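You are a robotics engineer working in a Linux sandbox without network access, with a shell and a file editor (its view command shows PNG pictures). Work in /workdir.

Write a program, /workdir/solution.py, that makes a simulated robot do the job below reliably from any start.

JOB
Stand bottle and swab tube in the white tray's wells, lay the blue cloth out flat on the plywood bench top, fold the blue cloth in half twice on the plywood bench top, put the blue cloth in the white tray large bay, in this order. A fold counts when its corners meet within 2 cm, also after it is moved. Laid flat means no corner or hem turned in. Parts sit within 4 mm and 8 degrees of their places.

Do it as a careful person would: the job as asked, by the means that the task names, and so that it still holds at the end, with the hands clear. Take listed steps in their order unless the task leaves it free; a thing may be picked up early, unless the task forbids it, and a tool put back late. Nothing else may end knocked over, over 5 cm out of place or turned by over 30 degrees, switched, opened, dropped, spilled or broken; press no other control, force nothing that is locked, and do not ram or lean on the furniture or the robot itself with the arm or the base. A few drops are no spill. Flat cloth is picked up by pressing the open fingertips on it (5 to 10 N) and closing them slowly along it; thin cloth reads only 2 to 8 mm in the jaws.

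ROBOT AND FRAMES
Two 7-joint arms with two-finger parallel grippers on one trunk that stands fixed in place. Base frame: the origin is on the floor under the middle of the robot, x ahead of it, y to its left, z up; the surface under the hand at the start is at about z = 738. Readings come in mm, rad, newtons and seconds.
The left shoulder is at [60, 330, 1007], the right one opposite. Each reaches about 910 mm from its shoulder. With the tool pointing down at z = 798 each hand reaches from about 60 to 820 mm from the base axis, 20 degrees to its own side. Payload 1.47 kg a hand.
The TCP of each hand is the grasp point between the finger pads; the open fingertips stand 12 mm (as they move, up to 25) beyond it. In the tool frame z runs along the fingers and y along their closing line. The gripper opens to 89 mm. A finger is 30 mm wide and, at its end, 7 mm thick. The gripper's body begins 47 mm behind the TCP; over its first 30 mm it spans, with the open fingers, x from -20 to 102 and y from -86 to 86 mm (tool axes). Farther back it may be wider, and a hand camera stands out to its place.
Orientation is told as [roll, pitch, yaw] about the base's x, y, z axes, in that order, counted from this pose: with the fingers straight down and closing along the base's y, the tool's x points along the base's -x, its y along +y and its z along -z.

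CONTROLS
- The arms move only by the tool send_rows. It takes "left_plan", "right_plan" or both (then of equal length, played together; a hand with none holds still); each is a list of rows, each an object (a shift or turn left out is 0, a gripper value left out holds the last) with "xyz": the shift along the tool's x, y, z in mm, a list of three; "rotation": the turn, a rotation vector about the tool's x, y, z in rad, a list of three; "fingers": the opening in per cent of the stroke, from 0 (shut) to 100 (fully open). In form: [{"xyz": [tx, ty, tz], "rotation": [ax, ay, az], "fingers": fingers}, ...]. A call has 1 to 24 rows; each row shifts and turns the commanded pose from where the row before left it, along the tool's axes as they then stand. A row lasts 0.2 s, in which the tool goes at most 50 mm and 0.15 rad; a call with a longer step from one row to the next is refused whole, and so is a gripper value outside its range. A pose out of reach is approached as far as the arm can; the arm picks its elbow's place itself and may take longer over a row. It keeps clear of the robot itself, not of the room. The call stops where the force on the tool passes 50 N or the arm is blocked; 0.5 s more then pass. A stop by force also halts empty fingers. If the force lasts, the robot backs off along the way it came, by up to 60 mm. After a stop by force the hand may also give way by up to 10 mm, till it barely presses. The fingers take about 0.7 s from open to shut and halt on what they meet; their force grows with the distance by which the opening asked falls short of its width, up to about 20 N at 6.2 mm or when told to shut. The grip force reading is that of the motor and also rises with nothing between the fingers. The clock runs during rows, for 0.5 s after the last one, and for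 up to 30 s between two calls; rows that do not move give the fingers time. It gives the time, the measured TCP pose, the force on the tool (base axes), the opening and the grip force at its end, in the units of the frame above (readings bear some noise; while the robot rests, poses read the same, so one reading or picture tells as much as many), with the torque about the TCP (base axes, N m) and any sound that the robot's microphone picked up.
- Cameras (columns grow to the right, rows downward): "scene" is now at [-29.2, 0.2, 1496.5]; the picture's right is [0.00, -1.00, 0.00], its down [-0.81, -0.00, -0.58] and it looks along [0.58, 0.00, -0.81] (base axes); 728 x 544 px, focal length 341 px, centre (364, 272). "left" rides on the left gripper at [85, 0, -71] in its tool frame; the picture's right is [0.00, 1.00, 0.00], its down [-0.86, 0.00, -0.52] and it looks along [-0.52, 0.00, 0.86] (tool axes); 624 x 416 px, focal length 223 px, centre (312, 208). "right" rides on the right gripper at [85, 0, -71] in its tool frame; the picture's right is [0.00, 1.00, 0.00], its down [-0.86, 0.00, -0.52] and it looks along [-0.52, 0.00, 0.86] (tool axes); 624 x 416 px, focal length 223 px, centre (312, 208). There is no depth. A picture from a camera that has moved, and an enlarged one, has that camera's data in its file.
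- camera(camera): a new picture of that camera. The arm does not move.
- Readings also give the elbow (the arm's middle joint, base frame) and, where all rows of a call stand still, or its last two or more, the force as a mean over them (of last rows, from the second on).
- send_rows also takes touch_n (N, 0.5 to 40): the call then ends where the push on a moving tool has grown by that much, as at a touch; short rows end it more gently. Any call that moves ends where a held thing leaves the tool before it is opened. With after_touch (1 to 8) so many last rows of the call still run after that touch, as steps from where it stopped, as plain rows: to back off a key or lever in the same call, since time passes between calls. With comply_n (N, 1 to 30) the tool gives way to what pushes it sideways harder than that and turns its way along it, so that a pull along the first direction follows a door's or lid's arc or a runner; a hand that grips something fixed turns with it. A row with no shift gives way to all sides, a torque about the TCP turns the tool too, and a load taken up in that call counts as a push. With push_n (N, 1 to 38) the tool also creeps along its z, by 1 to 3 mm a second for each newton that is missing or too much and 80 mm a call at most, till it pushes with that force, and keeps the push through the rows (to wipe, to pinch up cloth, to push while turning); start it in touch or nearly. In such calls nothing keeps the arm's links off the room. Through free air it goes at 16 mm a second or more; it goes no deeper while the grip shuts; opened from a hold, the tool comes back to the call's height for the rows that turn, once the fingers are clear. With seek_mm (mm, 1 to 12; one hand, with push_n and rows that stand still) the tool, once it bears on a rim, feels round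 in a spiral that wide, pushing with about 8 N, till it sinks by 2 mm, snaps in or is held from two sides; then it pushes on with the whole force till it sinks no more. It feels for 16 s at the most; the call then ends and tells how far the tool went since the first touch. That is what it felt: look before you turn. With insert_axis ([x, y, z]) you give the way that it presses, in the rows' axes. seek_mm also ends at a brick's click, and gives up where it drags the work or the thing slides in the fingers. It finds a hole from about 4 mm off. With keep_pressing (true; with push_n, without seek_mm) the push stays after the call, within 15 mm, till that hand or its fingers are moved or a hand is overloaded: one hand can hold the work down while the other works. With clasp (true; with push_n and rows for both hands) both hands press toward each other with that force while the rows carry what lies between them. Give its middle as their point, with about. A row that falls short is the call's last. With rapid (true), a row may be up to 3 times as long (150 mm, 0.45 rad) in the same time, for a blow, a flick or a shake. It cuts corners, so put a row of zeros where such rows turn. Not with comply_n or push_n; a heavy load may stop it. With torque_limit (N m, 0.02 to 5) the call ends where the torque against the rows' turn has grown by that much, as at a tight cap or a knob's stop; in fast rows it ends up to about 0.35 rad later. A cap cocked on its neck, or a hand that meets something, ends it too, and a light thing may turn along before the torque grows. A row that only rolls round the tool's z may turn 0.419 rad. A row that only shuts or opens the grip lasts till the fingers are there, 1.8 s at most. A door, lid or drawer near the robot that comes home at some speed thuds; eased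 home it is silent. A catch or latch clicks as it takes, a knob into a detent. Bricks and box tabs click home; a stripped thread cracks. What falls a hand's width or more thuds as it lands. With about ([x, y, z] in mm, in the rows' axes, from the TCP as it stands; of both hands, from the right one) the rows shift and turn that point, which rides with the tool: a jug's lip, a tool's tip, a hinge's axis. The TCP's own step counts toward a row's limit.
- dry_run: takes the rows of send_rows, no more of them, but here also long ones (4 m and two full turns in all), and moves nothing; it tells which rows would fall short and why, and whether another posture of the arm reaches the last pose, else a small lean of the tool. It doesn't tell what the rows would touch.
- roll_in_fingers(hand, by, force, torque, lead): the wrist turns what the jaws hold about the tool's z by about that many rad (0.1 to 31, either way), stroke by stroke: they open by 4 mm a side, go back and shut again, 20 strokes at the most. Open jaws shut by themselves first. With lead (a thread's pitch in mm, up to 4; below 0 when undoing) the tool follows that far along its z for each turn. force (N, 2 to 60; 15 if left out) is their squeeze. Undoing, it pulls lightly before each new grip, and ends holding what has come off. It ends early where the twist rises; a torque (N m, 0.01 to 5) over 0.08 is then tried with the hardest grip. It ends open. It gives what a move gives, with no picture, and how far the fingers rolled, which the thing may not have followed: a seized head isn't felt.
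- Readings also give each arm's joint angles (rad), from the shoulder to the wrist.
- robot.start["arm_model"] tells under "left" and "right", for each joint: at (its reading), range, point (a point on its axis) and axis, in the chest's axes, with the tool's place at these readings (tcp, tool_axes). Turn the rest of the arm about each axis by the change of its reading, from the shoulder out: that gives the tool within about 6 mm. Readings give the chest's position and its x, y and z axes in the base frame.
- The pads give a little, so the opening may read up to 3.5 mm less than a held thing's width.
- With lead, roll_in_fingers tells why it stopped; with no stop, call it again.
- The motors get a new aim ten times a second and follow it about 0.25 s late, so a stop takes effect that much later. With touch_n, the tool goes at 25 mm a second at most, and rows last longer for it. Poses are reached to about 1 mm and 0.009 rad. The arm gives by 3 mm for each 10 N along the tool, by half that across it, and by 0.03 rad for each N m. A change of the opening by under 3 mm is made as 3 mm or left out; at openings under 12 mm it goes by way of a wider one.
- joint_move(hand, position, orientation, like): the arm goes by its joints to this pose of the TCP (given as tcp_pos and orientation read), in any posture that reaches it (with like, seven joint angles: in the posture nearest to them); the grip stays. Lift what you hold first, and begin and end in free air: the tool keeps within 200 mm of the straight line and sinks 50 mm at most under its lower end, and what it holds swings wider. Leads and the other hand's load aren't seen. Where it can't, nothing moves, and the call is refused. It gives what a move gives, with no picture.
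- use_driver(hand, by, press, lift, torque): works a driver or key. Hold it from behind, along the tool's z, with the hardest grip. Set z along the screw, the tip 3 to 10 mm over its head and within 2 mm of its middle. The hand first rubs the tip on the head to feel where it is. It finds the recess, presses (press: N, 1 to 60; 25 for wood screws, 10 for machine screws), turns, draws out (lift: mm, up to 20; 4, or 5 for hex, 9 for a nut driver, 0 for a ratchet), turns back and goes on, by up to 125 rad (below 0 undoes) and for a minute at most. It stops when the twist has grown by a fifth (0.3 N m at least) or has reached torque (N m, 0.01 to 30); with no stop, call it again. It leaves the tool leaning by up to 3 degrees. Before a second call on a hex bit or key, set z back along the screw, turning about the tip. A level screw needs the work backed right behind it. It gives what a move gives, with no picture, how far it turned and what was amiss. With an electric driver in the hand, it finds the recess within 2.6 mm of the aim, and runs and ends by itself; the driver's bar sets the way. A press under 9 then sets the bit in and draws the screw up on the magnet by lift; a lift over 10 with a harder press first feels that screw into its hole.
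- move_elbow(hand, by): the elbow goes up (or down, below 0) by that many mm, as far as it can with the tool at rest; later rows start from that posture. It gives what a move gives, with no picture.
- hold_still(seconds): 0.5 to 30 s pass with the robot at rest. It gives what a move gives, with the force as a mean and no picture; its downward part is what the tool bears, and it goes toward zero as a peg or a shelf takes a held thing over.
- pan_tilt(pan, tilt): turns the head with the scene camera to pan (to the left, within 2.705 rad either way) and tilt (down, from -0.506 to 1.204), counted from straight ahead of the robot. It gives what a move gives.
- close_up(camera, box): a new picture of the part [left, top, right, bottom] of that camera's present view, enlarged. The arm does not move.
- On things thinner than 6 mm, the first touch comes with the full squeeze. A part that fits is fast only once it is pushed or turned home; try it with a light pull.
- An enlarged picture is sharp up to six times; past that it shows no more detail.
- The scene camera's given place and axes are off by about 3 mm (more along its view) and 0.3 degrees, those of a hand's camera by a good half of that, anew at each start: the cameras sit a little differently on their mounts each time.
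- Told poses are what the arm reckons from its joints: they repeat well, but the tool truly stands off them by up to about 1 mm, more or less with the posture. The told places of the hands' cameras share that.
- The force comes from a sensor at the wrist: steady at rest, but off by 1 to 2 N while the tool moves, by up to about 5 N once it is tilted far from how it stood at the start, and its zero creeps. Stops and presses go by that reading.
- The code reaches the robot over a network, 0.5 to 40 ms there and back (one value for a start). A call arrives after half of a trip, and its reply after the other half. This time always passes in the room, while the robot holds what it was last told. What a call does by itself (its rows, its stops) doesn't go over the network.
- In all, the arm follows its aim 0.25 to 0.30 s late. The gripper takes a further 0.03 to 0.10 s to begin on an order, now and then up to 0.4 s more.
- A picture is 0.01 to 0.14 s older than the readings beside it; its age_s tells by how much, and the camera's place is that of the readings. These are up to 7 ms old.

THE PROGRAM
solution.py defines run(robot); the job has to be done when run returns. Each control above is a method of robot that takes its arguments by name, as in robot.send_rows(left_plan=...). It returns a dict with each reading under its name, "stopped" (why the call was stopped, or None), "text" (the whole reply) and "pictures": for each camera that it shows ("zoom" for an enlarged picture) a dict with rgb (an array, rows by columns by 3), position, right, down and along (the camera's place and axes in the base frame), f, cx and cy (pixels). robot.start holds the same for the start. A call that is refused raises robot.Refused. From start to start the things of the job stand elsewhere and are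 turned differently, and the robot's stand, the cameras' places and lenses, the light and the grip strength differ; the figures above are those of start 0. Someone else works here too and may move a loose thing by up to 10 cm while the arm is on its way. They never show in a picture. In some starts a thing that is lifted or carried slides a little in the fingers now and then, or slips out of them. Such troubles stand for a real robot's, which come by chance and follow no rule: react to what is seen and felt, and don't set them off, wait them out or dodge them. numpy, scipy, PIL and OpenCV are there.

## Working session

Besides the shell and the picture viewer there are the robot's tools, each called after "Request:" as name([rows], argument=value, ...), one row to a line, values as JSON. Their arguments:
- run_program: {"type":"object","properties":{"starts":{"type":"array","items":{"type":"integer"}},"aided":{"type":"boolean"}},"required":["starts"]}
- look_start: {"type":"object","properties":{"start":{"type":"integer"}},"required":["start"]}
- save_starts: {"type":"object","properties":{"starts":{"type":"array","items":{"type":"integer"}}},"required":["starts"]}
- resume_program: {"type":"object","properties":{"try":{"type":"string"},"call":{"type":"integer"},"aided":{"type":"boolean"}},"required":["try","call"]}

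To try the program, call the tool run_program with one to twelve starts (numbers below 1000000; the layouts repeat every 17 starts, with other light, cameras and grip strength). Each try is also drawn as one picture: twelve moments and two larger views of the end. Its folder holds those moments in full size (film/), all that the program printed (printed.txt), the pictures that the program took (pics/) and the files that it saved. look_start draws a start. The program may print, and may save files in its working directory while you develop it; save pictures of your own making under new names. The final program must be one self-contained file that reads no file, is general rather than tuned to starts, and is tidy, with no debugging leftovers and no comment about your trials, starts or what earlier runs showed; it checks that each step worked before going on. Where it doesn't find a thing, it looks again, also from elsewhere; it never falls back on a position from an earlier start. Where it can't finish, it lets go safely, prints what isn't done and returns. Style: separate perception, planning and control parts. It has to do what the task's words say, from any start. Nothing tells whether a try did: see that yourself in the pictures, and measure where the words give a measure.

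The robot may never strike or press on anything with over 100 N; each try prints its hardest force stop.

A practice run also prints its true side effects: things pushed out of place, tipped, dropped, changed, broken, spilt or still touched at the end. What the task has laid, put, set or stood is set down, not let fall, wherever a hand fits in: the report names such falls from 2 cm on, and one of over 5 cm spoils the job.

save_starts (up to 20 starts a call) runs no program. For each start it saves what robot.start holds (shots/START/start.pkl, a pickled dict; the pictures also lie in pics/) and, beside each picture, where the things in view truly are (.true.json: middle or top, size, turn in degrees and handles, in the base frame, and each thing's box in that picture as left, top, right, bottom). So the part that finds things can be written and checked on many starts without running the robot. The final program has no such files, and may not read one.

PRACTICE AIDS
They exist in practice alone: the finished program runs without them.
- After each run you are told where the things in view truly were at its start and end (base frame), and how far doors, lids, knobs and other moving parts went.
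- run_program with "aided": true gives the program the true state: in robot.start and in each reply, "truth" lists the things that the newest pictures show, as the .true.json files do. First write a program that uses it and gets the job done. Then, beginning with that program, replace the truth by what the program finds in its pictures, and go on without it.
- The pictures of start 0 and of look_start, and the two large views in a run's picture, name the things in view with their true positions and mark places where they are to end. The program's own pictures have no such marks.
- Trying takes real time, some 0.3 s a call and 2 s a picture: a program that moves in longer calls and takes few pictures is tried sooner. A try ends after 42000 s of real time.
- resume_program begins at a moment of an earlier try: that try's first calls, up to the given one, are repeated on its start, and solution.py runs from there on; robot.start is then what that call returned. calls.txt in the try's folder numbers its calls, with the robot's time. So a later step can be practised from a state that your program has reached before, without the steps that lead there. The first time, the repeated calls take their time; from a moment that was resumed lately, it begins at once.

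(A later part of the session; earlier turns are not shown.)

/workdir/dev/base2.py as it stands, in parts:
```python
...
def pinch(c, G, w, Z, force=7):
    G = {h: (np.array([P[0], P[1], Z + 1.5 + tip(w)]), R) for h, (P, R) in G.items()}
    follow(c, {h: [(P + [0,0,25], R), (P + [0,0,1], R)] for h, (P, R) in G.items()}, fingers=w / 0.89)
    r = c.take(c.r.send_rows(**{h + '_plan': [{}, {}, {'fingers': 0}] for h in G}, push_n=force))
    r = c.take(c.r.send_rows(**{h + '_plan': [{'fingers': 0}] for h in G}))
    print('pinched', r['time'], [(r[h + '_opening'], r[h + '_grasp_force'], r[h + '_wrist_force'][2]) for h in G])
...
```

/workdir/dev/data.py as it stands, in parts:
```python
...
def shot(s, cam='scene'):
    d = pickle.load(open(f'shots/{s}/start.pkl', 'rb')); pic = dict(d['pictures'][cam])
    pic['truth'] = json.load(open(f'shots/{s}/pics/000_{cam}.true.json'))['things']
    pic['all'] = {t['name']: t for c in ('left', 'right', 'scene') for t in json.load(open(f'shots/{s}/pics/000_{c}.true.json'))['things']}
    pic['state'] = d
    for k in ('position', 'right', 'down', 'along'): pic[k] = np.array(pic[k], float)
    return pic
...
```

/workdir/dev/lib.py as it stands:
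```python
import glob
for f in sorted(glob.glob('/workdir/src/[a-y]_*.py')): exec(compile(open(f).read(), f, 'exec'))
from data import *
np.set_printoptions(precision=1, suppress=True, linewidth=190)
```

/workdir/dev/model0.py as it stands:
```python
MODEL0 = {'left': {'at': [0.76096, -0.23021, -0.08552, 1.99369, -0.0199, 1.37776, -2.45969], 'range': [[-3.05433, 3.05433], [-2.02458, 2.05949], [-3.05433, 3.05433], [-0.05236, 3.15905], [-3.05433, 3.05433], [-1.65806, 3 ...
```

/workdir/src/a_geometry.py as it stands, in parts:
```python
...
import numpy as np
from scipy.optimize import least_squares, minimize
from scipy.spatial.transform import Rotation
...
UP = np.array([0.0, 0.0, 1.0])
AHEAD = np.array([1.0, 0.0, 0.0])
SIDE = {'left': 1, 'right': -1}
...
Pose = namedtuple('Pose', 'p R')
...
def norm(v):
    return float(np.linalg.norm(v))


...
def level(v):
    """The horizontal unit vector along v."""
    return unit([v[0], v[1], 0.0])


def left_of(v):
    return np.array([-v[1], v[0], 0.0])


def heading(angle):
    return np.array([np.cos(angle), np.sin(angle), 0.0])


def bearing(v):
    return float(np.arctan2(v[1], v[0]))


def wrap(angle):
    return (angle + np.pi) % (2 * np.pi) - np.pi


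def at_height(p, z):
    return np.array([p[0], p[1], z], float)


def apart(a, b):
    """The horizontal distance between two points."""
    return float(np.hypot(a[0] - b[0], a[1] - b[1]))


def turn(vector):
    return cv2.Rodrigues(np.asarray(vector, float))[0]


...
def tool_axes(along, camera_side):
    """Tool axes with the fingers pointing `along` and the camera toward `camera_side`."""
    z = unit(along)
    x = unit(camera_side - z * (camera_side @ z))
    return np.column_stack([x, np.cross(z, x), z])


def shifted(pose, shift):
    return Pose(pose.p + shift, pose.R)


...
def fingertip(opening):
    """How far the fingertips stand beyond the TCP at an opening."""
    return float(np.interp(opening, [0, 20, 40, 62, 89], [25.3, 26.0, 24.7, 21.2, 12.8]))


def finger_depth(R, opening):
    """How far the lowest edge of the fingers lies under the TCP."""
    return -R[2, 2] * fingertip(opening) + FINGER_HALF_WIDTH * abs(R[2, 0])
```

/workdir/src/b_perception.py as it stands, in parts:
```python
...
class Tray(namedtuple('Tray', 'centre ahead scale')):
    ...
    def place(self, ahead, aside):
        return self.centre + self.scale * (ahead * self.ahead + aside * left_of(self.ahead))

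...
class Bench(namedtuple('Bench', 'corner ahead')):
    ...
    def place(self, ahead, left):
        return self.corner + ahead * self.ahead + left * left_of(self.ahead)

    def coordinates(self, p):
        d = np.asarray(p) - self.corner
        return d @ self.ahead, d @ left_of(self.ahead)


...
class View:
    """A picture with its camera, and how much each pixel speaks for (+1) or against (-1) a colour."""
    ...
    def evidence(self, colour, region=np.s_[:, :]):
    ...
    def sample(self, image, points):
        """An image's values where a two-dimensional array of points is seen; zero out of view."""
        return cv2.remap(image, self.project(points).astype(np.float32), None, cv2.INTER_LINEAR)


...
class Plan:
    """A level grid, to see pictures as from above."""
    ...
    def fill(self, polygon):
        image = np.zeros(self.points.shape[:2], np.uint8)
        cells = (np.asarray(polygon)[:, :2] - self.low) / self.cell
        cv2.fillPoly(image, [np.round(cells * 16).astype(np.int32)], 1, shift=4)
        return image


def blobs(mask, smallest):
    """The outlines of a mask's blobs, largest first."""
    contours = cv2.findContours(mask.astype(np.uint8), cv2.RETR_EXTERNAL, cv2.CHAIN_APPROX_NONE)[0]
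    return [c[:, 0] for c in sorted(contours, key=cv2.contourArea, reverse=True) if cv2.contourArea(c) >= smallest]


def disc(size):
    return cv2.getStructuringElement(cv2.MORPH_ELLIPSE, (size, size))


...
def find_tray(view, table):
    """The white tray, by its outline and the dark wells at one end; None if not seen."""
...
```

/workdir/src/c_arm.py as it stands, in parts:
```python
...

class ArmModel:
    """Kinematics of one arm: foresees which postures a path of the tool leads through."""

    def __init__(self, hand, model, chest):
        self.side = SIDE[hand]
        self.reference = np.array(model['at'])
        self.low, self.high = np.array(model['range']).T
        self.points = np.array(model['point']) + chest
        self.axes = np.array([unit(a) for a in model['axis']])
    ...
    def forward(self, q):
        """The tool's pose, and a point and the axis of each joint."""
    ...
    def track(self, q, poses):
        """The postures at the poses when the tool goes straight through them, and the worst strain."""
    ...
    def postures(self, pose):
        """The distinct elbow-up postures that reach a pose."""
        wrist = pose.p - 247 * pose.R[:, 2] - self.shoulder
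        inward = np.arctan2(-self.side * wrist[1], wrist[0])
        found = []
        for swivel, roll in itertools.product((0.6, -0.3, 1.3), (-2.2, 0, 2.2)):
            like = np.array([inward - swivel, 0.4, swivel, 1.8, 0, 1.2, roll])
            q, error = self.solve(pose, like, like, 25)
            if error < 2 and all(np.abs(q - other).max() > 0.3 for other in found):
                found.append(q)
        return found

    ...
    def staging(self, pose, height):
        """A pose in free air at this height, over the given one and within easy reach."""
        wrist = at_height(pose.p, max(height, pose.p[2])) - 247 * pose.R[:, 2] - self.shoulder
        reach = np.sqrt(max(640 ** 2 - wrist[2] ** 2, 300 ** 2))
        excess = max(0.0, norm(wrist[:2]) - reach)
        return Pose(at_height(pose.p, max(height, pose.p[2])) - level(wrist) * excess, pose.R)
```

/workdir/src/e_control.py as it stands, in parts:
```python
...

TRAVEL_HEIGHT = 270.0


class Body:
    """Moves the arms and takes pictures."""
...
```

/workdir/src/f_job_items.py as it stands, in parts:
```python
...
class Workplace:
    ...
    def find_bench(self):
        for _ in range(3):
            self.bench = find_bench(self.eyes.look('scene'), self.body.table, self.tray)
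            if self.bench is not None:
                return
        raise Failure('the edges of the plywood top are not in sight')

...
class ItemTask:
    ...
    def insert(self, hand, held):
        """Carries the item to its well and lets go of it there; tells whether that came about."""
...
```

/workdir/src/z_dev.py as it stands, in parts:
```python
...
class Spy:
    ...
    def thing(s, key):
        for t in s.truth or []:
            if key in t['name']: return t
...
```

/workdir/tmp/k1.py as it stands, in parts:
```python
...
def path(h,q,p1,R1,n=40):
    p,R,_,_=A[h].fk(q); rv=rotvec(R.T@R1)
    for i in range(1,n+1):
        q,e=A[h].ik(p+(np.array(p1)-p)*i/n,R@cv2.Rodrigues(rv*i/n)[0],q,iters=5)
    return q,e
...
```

View /workdir/tmp/a.png

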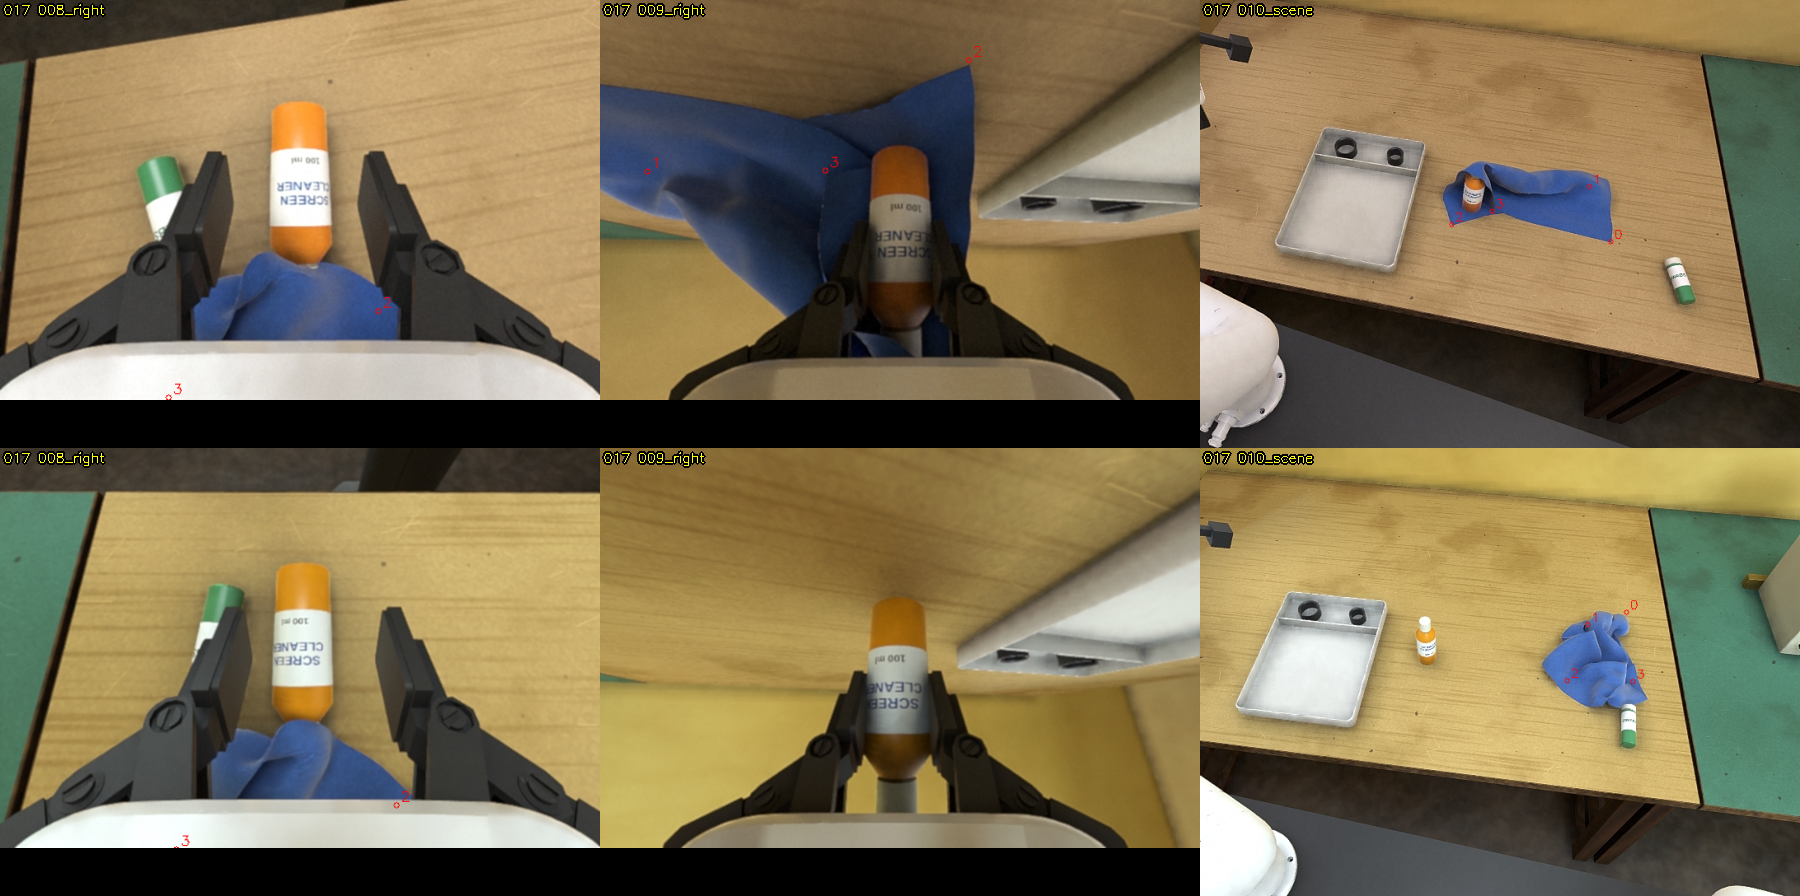

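```bash
cd /workdir && cat dev/e9.py | head -40; tail -n 14 runs/011_start0/printed.txt | cut -c1-250; cat dev/model0.py | cut -c1-500; grep -h "left the" runs/017_start7/log.txt | head -2
```

```text
def edge_grasps(C, i, j, inward, a, d):
    G = {}
    for h, p, q in (('left', i, j), ('right', j, i)):
        e = flat(C[q] - C[p]); n = np.cross([0,0,1], e); n *= np.sign(n @ inward)
        G[h] = (C[p] + e * a + n * d, down_tool(n, e))
    return G
def run(robot):
    c = Ctl2(robot); Z = 738.0; X = np.array([1.0, 0, 0])
    c.jump('right', [600,-200,860], rot(yaw=-np.pi/2)); c.jump('left', [560,170,860], rot(yaw=np.pi/2))
    c.snap('scene', BOX); C = c.corners()
    G = edge_grasps(C, 0, 1, -X, 22, 24); pinch(c, G, 46, Z)
    W = np.linalg.norm(G['left'][0] - G['right'][0]) - 4
    RL, RR = rot(yaw=np.pi/2), rot(yaw=-np.pi/2); Y = -10
    def pair(pts, **kw):
        return follow(c, {'left': [(np.array([p[0], Y + W/2, Z + p[1]]), RL) + tuple(p[2:]) for p in pts], 'right': [(np.array([p[0], Y - W/2, Z + p[1]]), RR) + tuple(p[2:]) for p in pts]}, **kw)
    show(pair([(560, 100), (450, 300), (330, 360)], fingers=0, step=30)); c.snap('scene')
    show(pair([(420, 300), (640, 90), (700, 42)], fingers=0, step=25)); c.snap('scene', BOX)
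    show(pair([(712, 42, 30), (720, 42, 45), (740, 70, 45), (740, 130, 45)], step=20)); c.snap('scene', BOX); C = c.corners()
    G = edge_grasps(C, 0, 1, -X, 22, 22); pinch(c, G, 44, Z)
    c.snap('scene', BOX); C = c.corners(); print(C)
    tilt = {'left': 0.7, 'right': 0.25}; paths = {}; ends = {}
    for h, i, k in (('left', 0, 3), ('right', 1, 2)):
        p0, Ra = c.pose(h); t0 = p0 + Ra[:, 2] * 25
        u = flat(C[k] - C[i]); e = flat(C[1 - i] - C[i])
        t1 = C[k] + e * 22 - u * 38; t1[2] = Z + 14
        ax = np.cross(UP, u); D = np.linalg.norm((t1 - t0)[:2]); paths[h] = []
        for s in np.linspace(0, 1, 13)[1:]:
            a = s * np.pi; f = (1 - np.cos(a)) / 2
            t = t0 + (t1 - t0) * f + UP * np.sin(a) * D * 0.36
            R = turn(ax, tilt[h] * s) @ Ra
            paths[h].append((t - R[:, 2] * 25, R))
        ends[h] = (paths[h][-1][0], R, u)
    show(follow(c, {h: p[:6] for h, p in paths.items()}, step=25, fingers=0)); c.snap('scene', BOX)
    show(follow(c, {h: p[6:] for h, p in paths.items()}, step=25, fingers=0)); c.snap('scene', BOX); c.snap('left'); c.snap('right'); print(c.corners())
    out = {}
    for h, (p, R, u) in ends.items():
        side = R[:, 1] * np.sign(R[:, 1] @ -u)
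        p1 = p + side * 16
        out[h] = [(p1, R, 36), (p1, R, 36), (p1 - R[:, 2] * 30 + u * 10, R, 36), (p1 - R[:, 2] * 60 + UP * 60, R, 36)]
    show(follow(c, {h: p[:2] for h, p in out.items()}, step=20)); c.snap('left'); c.snap('right'); print(c.corners())
 [ 444. -196.  745.]
 [ 413.  134.  746.]]
 124.8 wall 162 
    left [408.5, 112.2, 887.0] [-0.2, -0.4, -0.3] 32.0 0.0 [0.3, -0.3, 0.3, 2.7, -1.2, 0.4, 0.2]
    right [474.8, -171.3, 898.3] [-0.3, 0.2, 0.0] 32.0 0.0 [-0.3, -0.2, 0.7, 2.5, 0.0, 0.6, -1.3]
     [[465, 139, 741], [487, -192, 741], [444, -196, 745], [414, 134, 746]] 0.47
 126.8 wall 163 
    left [419.4, 298.8, 1001.0] [0.3, -0.2, -0.1] 32.0 0.1 [0.6, -0.4, -0.5, 2.3, -0.2, 1.2, -1.3]
    right [420.5, -320.2, 1000.4] [-0.2, 0.3, 0.1] 32.0 0.0 [-0.4, -0.4, 0.3, 2.3, 0.1, 1.2, -1.7]
     [[465, 139, 741], [487, -192, 741], [444, -196, 745], [414, 134, 746]] 0.47
[[ 465.  139.  741.]
 [ 487. -192.  741.]
 [ 444. -196.  745.]
 [ 414.  134.  746.]] {'name': 'blue cloth', 'centre': [503.0, -26.0, 741.0], 'corners': [[414.0, 134.0, 746.0], [444.0, -196.0, 745.0], [590.0, -188.0, 739.0], [564.0, 147.0, 757.0]], 'top_z': 757.0, 'own_corners': [[465.0, 139.0, 741.0], [487.0, -1
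MODEL0 = {'left': {'at': [0.76096, -0.23021, -0.08552, 1.99369, -0.0199, 1.37776, -2.45969], 'range': [[-3.05433, 3.05433], [-2.02458, 2.05949], [-3.05433, 3.05433], [-0.05236, 3.15905], [-3.05433, 3.05433], [-1.65806, 3.10669], [-3.05433, 3.05433]], 'point': [[60.0, 330.0, 0.0], [60.0, 330.0, 0.0], [11.6, 376.1, 285.3], [51.6, 344.2, 297.2], [325.1, 124.3, 307.4], [325.1, 124.3, 307.4], [384.1, 76.5, 210.4]], 'axis': [[0.0, 0.0, -1.0], [0.6896, 0.7242, 0.0], [0.1653, -0.1574, -0.9736], [0.6268,
40 send_rows t=65.8 wall 1.7 {'left_plan': 4} stopped in row 4 (left hand): the held thing left the tool; the commanded pose is now the measured one
       ! stopped in row 4 (left hand): the held thing left the tool; the commanded pose is now the measured one
```

```bash
cd /workdir && git init -q 2>/dev/null; cd src && mv c_arm.py d_arm.py && mv d_plan_items.py e_plan_items.py && mv e_control.py g_control.py && mv f_job_items.py h_job_items.py && cd .. &&
cat > src/c_see_cloth.py <<'E'


CLOTH_SIDE = 332.0
OUTLINE_STEP = 2.0

# A corner of the cloth's outline. Its two edges (counter-clockwise one first) are unit vectors
# away from it, with the lengths over which they run straight.
Corner = namedtuple('Corner', 'point index angle edges runs bluntness')


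def fit_line(points):
    """A point on the best line through these points, and its direction from the first to the last."""
    middle = points.mean(axis=0)
    direction = np.linalg.svd(points - middle, full_matrices=False)[2][0]
    return middle, direction * np.sign(direction @ (points[-1] - points[0]))


def crossing(first, second):
    """Where two level lines meet."""
    normal = left_of(second[1])
    slope = first[1] @ normal
    return first[0] + first[1] * ((second[0] - first[0]) @ normal) / (slope if abs(slope) > 1e-3 else 1e-3)


class Cloth:
    """The cloth's outline as seen from above, counter-clockwise in even steps, with its corners."""

    def __init__(self, points):
        points = gaussian_filter1d(points, 1.0, axis=0, mode='wrap')
        signed_area = cv2.contourArea(points[:, :2].astype(np.float32), True)
        loop = np.vstack([points, points[:1]])[::1 if signed_area > 0 else -1]
        walked = np.r_[0, np.cumsum(np.linalg.norm(np.diff(loop, axis=0), axis=1))]
        marks = np.arange(0, walked[-1], OUTLINE_STEP)
        self.outline = np.column_stack([np.interp(marks, walked, column) for column in loop.T])
        self.area = abs(signed_area)
        self.middle = self.outline.mean(axis=0)
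        self.corners = self.find_corners()

    def stretch(self, index, start, end):
        """The outline from `start` to `end` mm after one of its points."""
        count = int(abs(end - start) / OUTLINE_STEP) + 1
        return self.outline[np.round(index + np.linspace(start, end, count) / OUTLINE_STEP).astype(int) % len(self.outline)]

    def bends(self, arm):
        """How far the outline turns left at each point, measured over `arm` mm each way."""
        count = int(arm / OUTLINE_STEP)
        after = np.roll(self.outline, -count, axis=0) - self.outline
        before = np.roll(after, count, axis=0)
        return np.arctan2(np.cross(before, after)[:, 2], np.sum(before * after, axis=1))

    def find_corners(self):
        bends, kinks = self.bends(16), np.abs(self.bends(10)) > 0.36
        corners = []
        for index in np.flatnonzero((bends > 0.5) & (bends == maximum_filter1d(bends, 17, mode='wrap'))):
            runs, lines = [], []
            for way in (1, -1):
                steps = np.arange(8, 260)
                kinked = np.r_[kinks[(index + way * steps[:-1]) % len(kinks)], True]
                runs.append(steps[kinked.argmax()] * OUTLINE_STEP + 4)
                lines.append(fit_line(self.stretch(index, way * 7, way * np.clip(runs[-1] - 4, 22, 50))))
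            tip, point = crossing(*lines), self.outline[index]
            bluntness = np.linalg.norm(self.stretch(index, -10, 10) - tip, axis=1).min()
            angle = float(np.arccos(np.clip(lines[0][1] @ lines[1][1], -1, 1)))
            corners.append(Corner(tip if bluntness < 6 else point, index, angle, (lines[0][1], lines[1][1]), runs, bluntness))
        return corners


def find_cloth(view, level_z, allowed):
    """The largest patch of blue wherever allowed(point) holds; None if there is none."""
    plan = Plan((120, -700), (1000, 700), level_z, 1.25)
    mask = (view.sample(view.evidence('blue'), plan.points) > 0).astype(np.uint8)
    for outline in blobs(cv2.morphologyEx(mask, cv2.MORPH_OPEN, disc(3)), 5000):
        if allowed(plan.place(outline).mean(axis=0)):
            return Cloth(plan.place(outline))
    return None


def cloth_shift(view, cloth, point):
    """How far the cloth round a point lies from where its known outline has it; None if it is not there."""
    search, half = 24, 62
    wide = Plan(point - half - search, point + half + search, cloth.middle[2], 1.0)
    seen = view.sample(view.evidence('blue'), wide.points)
    expected = 2 * wide.fill(cloth.outline).astype(np.float32) - 1
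    inner = seen[search:-search, search:-search]
    agreement = cv2.matchTemplate(expected, inner, cv2.TM_CCORR)[::-1, ::-1] / max(np.abs(inner).sum(), 3000)
    shifts = Plan((-search, -search), (search, search), 0, 1.0).points
    best = np.unravel_index(np.argmax(agreement - 0.0012 * np.linalg.norm(shifts, axis=2)), agreement.shape)
    return shifts[best] if agreement[best] > 0.7 and np.abs(shifts[best]).max() < search else None
E
sed -i 's/^from scipy.optimize import least_squares, minimize/from scipy.ndimage import gaussian_filter1d, maximum_filter1d\nfrom scipy.optimize import minimize/' src/a_geometry.py
cat > src/f_plan_cloth.py <<'E'


# Where to pinch the cloth, and which way is to lead there when it is laid down again.
# The fingers close along that direction.
Pinch = namedtuple('Pinch', 'point lead')
# Where the cloth is to lie: the middle, the way that it is drawn and the length that hangs.
Lay = namedtuple('Lay', 'middle direction length')
# A hand's part in a carry: its pinch, its side of the lead (1 left, -1 right) and its camera's (1 out, -1 in).
Share = namedtuple('Share', 'pinch side camera')
Carry = namedtuple('Carry', 'shares lay')


def reaching(arm, tip, R, axis=None):
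    """The pose with the shut fingertips at `tip`, leaning (about `axis`) as far as the arm's reach demands."""
    lean = np.cross(level(tip - arm.shoulder), UP)
    if axis is not None:
        lean = axis * np.sign(axis @ lean)

    def cost(angle):
        wrist = tip - (WRIST_LENGTH + fingertip(0)) * (turn(lean * angle) @ R[:, 2]) - arm.shoulder
        return max(0, norm(wrist) - 680) + max(0, wrist[2] - 350) + 40 * angle

    R = turn(lean * min(np.arange(0, 0.85 if axis is None else 0.5, 0.08), key=cost)) @ R
    return Pose(tip - R[:, 2] * fingertip(0), R)


def pinching_axes(share, lead, span):
    """The tool's axes for a pinch; hands that work close together lean apart."""
    outward = left_of(lead) * share.side
    tilt = max(0.0, (170 - span) / 300) if span else 0.0
    return tool_axes(-UP * np.cos(tilt) - outward * np.sin(tilt), outward * share.camera)


def pinch_pose(arm, share, span, opening):
    """The open fingers on the cloth."""
    R = pinching_axes(share, share.pinch.lead, span)
    R = reaching(arm, share.pinch.point, R, R[:, 1]).R
    tip = share.pinch.point - R[:, 2] * fingertip(opening)
    return Pose(at_height(tip, share.pinch.point[2] + finger_depth(R, opening)), R)


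def holding_pose(arm, share, span, middle, lead):
    """A hand's pose when the held edge has this middle and faces `lead`."""
    return reaching(arm, middle + left_of(lead) * share.side * span / 2, pinching_axes(share, lead, span))


def held_edge(shares):
    """The middle, lead and span of what these hands pinch."""
    first, last = shares[0], shares[-1]
    if len(shares) == 1:
        return first.pinch.point, first.pinch.lead, 0.0
    along = first.pinch.point - last.pinch.point
    return last.pinch.point + along / 2, -left_of(level(along)) * first.side, norm(along)


def approach_poses(arm, share, span):
    """From high up and off to the side down to where the hand camera checks the pinch."""
    pose = pinch_pose(arm, share, span, 0)
    aside = left_of(share.pinch.lead) * share.side * (max(0, 330 - span) / 2 if span else 0)
    return [arm.staging(shifted(pose, aside), share.pinch.point[2] + TRAVEL_HEIGHT), shifted(pose, UP * 85)]


def lifting_course(start, lead, lay):
    """The middle and lead of the held edge, from the bench up to where the cloth hangs over its new place."""
    swing = wrap(bearing(lay.direction) - bearing(lead))
    height = lay.length + 25
    return [(start + (lay.middle - start) * way + UP * height * rise, heading(bearing(lead) + swing * turned))
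            for way, rise, turned in ((0, 0.15, 0), (0.4, 0.65, 0), (0.7, 1, 0.25), (0.9, 1, 0.5), (1, 1, 0.75), (1, 1, 1))]


def laying_course(lay, release=18.0):
    """The held edge is drawn ahead a little faster than it sinks, so that the cloth lies down taut."""
    half = lay.length / 2
    steps = ((-half - 28, lay.length + 25), (-half + 22, lay.length - 15), (-5, half + 16), (half - 32, 48), (half, release))
    return [(lay.middle + lay.direction * ahead + UP * height, lay.direction) for ahead, height in steps]


def arm_points(arm, q):
    """Points along the forearm and the hand's body."""
    tool, joints, _ = arm.forward(q)
    return np.vstack([np.linspace(joints[3], joints[4], 6), np.linspace(joints[4], tool.p - 120 * tool.R[:, 2], 3)])


def rate_carry(arms, shares, lay, known):
    """The best camera sides for these shares, and how hard the carry then is on the arms."""
    start, lead, span = held_edge(list(shares.values()))
    course = lifting_course(start, lead, lay) + laying_course(lay)
    chosen, paths, total = {}, [], 0.0
    for hand, share in shares.items():
        arm, options = arms[hand], []
        for camera in (1,) if 0 < span < 270 else (-1, 1):
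            option = share._replace(camera=camera)
            poses = approach_poses(arm, option, span) + [pinch_pose(arm, option, span, 0)]
            key = hand, share.side, camera
            if key not in known:
                tracks = [arm.track(q, poses) for q in arm.postures(poses[0])]
                known[key] = sorted(((strain, postures[-1]) for postures, strain in tracks), key=lambda t: t[0])[:2]
            tilt = 2 * abs(poses[-1].R[2, 0])
            for first, q in known[key]:
                if first < 10:
                    postures, strain = arm.track(q, [holding_pose(arm, option, span, *step) for step in course])
                    options.append((max(first, strain) + tilt, option, [q] + postures))
        if not options:
            return np.inf, None
        strain, chosen[hand], postures = min(options, key=lambda option: option[0])
        paths.append([arm_points(arm, q) for q in postures])
        total += strain
    if len(paths) == 2:
        gap = min(np.linalg.norm(a[:, None] - b, axis=2).min() for a, b in zip(*paths))
        total += max(0, 145 - gap) / 5
    return total, Carry(chosen, lay)


def plan_carry(arms, pinches, lays):
    """Which hands take these pinches, and which of the (cost, lay) pairs they lay the cloth to; None if none can."""
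    if len(pinches) == 1:
        casts = [{hand: Share(pinches[0], 1, 1)} for hand in SIDE]
    else:
        side = np.sign((pinches[0].point - pinches[1].point) @ left_of(pinches[0].lead + pinches[1].lead))
        casts = [{first: Share(pinches[0], side, 1), second: Share(pinches[1], -side, 1)}
                 for first, second in itertools.permutations(SIDE)]
    lead = held_edge(list(casts[0].values()))[1]
    lays = [(cost + 0.4 * abs(wrap(bearing(lay.direction) - bearing(lead))), lay) for cost, lay in lays]
    best, least, known = None, 9.0, {}
    for cost, lay in sorted(lays, key=lambda option: option[0])[:6]:
        for shares in casts:
            if cost + 0.5 < least:
                strain, carry = rate_carry(arms, shares, lay, known)
                if cost + strain < least:
                    best, least = carry, cost + strain
    return best


def bench_lays(arms, bench, tray, length, width, directions=None):
    """Places for the cloth on the free plywood beside the tray, each with a cost for being awkward to reach."""
    room = bench.coordinates(tray.outline())[1].min() - 45
    handy = at_height((arms['left'].shoulder + arms['right'].shoulder) / 2 + AHEAD * 400, bench.corner[2])
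    if directions is None:
        directions = [heading(bearing(bench.ahead) + angle) for angle in np.arange(12) * np.pi / 6]
    lays = []
    for direction in directions:
        cosine, sine = abs(direction @ bench.ahead), abs(direction @ left_of(bench.ahead))
        deep, wide = (length * cosine + width * sine) / 2, (length * sine + width * cosine) / 2
        ahead, left = bench.coordinates(handy)
        middle = bench.place(max(ahead, deep + 22), min(max(left, wide + 15), room - wide))
        tail = [middle - direction * length / 2 + left_of(direction) * side * width / 2 for side in (1, -1)]
        reach = min(max(apart(point, arms[hand].shoulder) for hand, point in zip(SIDE, points)) for points in (tail, tail[::-1]))
        lays.append((max(0, reach - 620) / 50, Lay(middle, direction, length)))
    return lays


def trust(corner):
    """How much a corner of the outline looks like one of the cloth's own, lying open."""
    off = (corner.angle - np.pi / 2) / (0.3 if corner.angle > np.pi / 2 else 0.5)
    return float(np.exp(-off ** 2 - (max(corner.bluntness - 2.5, 0) / 3) ** 2) * min(1, 0.3 + min(corner.runs) / 90))


def corner_pinch(corner, edge, inset):
    """A pinch inside a corner, with one of its edges leading."""
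    along = corner.edges[edge]
    inward = left_of(along) * (1, -1)[edge]
    return Pinch(corner.point + inward * inset + along * (18 + max(0, inset / np.tan(max(corner.angle, 0.6)))), -inward)


def spreading_options(cloth, inset=23.0):
    """Ways to take hold of a cloth that is not yet flat, the most promising first."""
    options = []
    for a, b in itertools.permutations(cloth.corners, 2):
        along, span = level(b.point - a.point), apart(a.point, b.point)
        facing = min(a.edges[0] @ along, -b.edges[1] @ along)
        if 150 < span < 1.07 * CLOTH_SIDE and facing > (0.6 if span > 230 else 0.85):
            joined = a.runs[0] > span - 20
            plausible = 0.35 if joined and span < 0.9 * CLOTH_SIDE else 0.4 + 0.6 * span / CLOTH_SIDE
            options.append((np.sqrt(trust(a) * trust(b)) * facing * plausible, 'pair',
                            [corner_pinch(a, 0, inset), corner_pinch(b, 1, inset)]))
    for corner in cloth.corners:
        for edge, way in enumerate((1, -1)):
            run = min(corner.runs[edge], CLOTH_SIDE) - 18
            middle, along = fit_line(cloth.stretch(corner.index, way * (run - 14), way * (run + 14)))
            inward = left_of(along) * way
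            on_edge = Pinch(middle + inward * inset, -inward)
            if run > 105 and corner.runs[edge] < 1.07 * CLOTH_SIDE:
                options.append((trust(corner) * (0.2 + 0.5 * run / CLOTH_SIDE), 'edge', [corner_pinch(corner, edge, inset), on_edge]))
        inward = level(corner.edges[0] + corner.edges[1])
        options.append((0.05 + 0.1 * trust(corner), 'single', [Pinch(corner.point + inward * 34, -inward)]))
    return sorted(options, key=lambda option: -option[0])
E
sed -i 's/247 \* pose/WRIST_LENGTH * pose/' src/d_arm.py
python - <<'E'
import re
def sub(f,a,b,c=1):
    s=open(f).read(); assert a in s,(f,a); open(f,'w').write(s.replace(a,b) if c==0 else s.replace(a,b,c))
sub('src/d_arm.py','class ArmModel:','WRIST_LENGTH = 247.0\nTRAVEL_HEIGHT = 270.0\n\n\nclass ArmModel:')
sub('src/g_control.py','TRAVEL_HEIGHT = 270.0\n\n\n','')
E
cat > dev/ed.py <<'E'
import glob
def sub(key,a,b):
    f=glob.glob('/workdir/src/'+key+'_*.py')[0] if len(key)==1 else key
    s=open(f).read(); assert s.count(a)==1,(f,s.count(a),a); open(f,'w').write(s.replace(a,b))
def block(key,start,end,new):
    f=glob.glob('/workdir/src/'+key+'_*.py')[0] if len(key)==1 else key
    s=open(f).read(); assert s.count(start)==1,(f,s.count(start),start); i=s.index(start); j=len(s) if end is None else s.index(end,i+1)
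    open(f,'w').write(s[:i]+new+s[j:])
E
cat > tmp/t4.py <<'E'
import sys,time; sys.path.insert(0,'dev')
from lib import *
exec(open('dev/model0.py').read())
arms={h:ArmModel(h,MODEL0[h],np.array([0,0,1006.8])) for h in SIDE}
for s in range(17):
    p=shot(s); v=View(p); t=thing(p,'cloth'); z=min(c[2] for c in t['own_corners'])-1
    tray=find_tray(v,z)
    if tray is None: print(s,'no tray'); continue
    bench=find_bench(v,z,tray); cl=find_cloth(v,z+2,lambda p:True)
    t0=time.time(); out=[]
    for sc,name,pin in spreading_options(cl)[:4]:
        L=440 if len(pin)==1 else 340
        c=plan_carry(arms,pin,bench_lays(arms,bench,tray,L,150 if len(pin)==1 else 332))
        out.append((name,round(sc,2),c and (list(c.shares),c.lay.middle[:2].astype(int).tolist(),int(np.degrees(bearing(c.lay.direction))))))
        if c: break
    # flat square: all four edges
    lay=bench_lays(arms,bench,tray,332,332)[0][1]; res=[]
    for k in range(4):
        n=heading(bearing(bench.ahead)+k*np.pi/2)
        pin=[Pinch(lay.middle+n*143+left_of(n)*sg*148,n) for sg in (1,-1)]
        c=plan_carry(arms,pin,bench_lays(arms,bench,tray,315,332))
        res.append(c and (int(np.degrees(bearing(c.lay.direction))),[x.camera for x in c.shares.values()],round(float(rate_carry(arms,c.shares,c.lay,{})[0]),1)))
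    print(s,out[-1],len(out),lay.middle[:2].astype(int),res,round(time.time()-t0,1))
E
python tmp/t4.py
```

```text
0 ('pair', np.float64(0.14), (['right', 'left'], [530, -78], 61)) 2 [466 -15] [(1, [-1, -1], 0.0), (91, [-1, -1], 0.0), (-178, [-1, -1], 1.8), (-88, [-1, -1], 0.0)] 3.7
1 no tray
2 no tray
3 ('edge', np.float64(0.29), (['left', 'right'], [459, 0], -93)) 1 [459   0] [(-3, [-1, -1], 0.0), (86, [-1, -1], 0.0), (176, [-1, -1], 1.8), (-93, [-1, -1], 0.0)] 3.9
4 ('single', 0.07, (['right'], [456, -481], -8)) 1 [ 389 -563] [None, None, None, None] 3.6
5 no tray
6 ('single', 0.11, (['right'], [459, 0], -83)) 3 [545   9] [(6, [-1, -1], 0.0), (36, [-1, -1], 1.3), (-173, [-1, -1], 0.1), (-83, [1, -1], 0.8)] 6.0
7 ('pair', np.float64(0.13), (['right', 'left'], [574, -3], 61)) 1 [511   1] [(1, [-1, -1], 0.0), (91, [-1, -1], 0.0), (-178, [-1, 1], 0.5), (-88, [-1, -1], 0.0)] 2.7
8 ('single', 0.1, (['right'], [471, -70], -80)) 2 [462 -17] [(9, [-1, -1], 0.0), (99, [-1, -1], 0.0), (-170, [-1, -1], 1.5), (-80, [-1, -1], 0.0)] 3.4
9 ('pair', np.float64(0.13), (['left', 'right'], [460, 0], -94)) 2 [460   0] [(-4, [-1, -1], 0.0), (85, [-1, -1], 0.0), (175, [-1, -1], 1.7), (-94, [-1, -1], 0.0)] 4.2
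10 ('pair', np.float64(0.12), (['right', 'left'], [534, -72], 67)) 1 [464 -16] [(7, [-1, -1], 0.0), (97, [-1, -1], 0.0), (-172, [-1, -1], 1.6), (-82, [-1, -1], 0.0)] 3.2
11 ('single', 0.1, (['right'], [443, -816], -91)) 2 [ 477 -763] [None, None, None, None] 1.7
12 ('single', 0.1, (['left'], [486, 0], -59)) 1 [477   0] [(0, [-1, -1], 0.0), (90, [-1, -1], 0.0), (-179, [-1, -1], 1.5), (-89, [-1, -1], 0.0)] 3.0
13 ('pair', np.float64(0.28), (['right', 'left'], [575, 17], 72)) 1 [512  11] [(12, [-1, -1], 0.0), (42, [-1, 1], 1.1), (-77, [-1, -1], 0.5), (-77, [-1, -1], 1.0)] 3.6
14 ('single', 0.09, (['right'], [461, -56], -88)) 1 [460  -2] [(1, [-1, -1], 0.0), (91, [-1, -1], 0.0), (-178, [-1, 1], 1.9), (-88, [-1, -1], 0.0)] 3.3
15 ('edge', np.float64(0.25), (['left', 'right'], [460, 0], -94)) 1 [460   0] [(-4, [-1, -1], 0.0), (85, [-1, -1], 0.0), (175, [-1, 1], 1.8), (-94, [-1, -1], 0.0)] 3.9
16 ('pair', np.float64(0.14), (['left', 'right'], [460, -10], -85)) 1 [460  -6] [(4, [-1, -1], 0.0), (94, [-1, -1], 0.0), (-175, [-1, 1], 1.7), (-85, [-1, -1], 0.0)] 3.9
```

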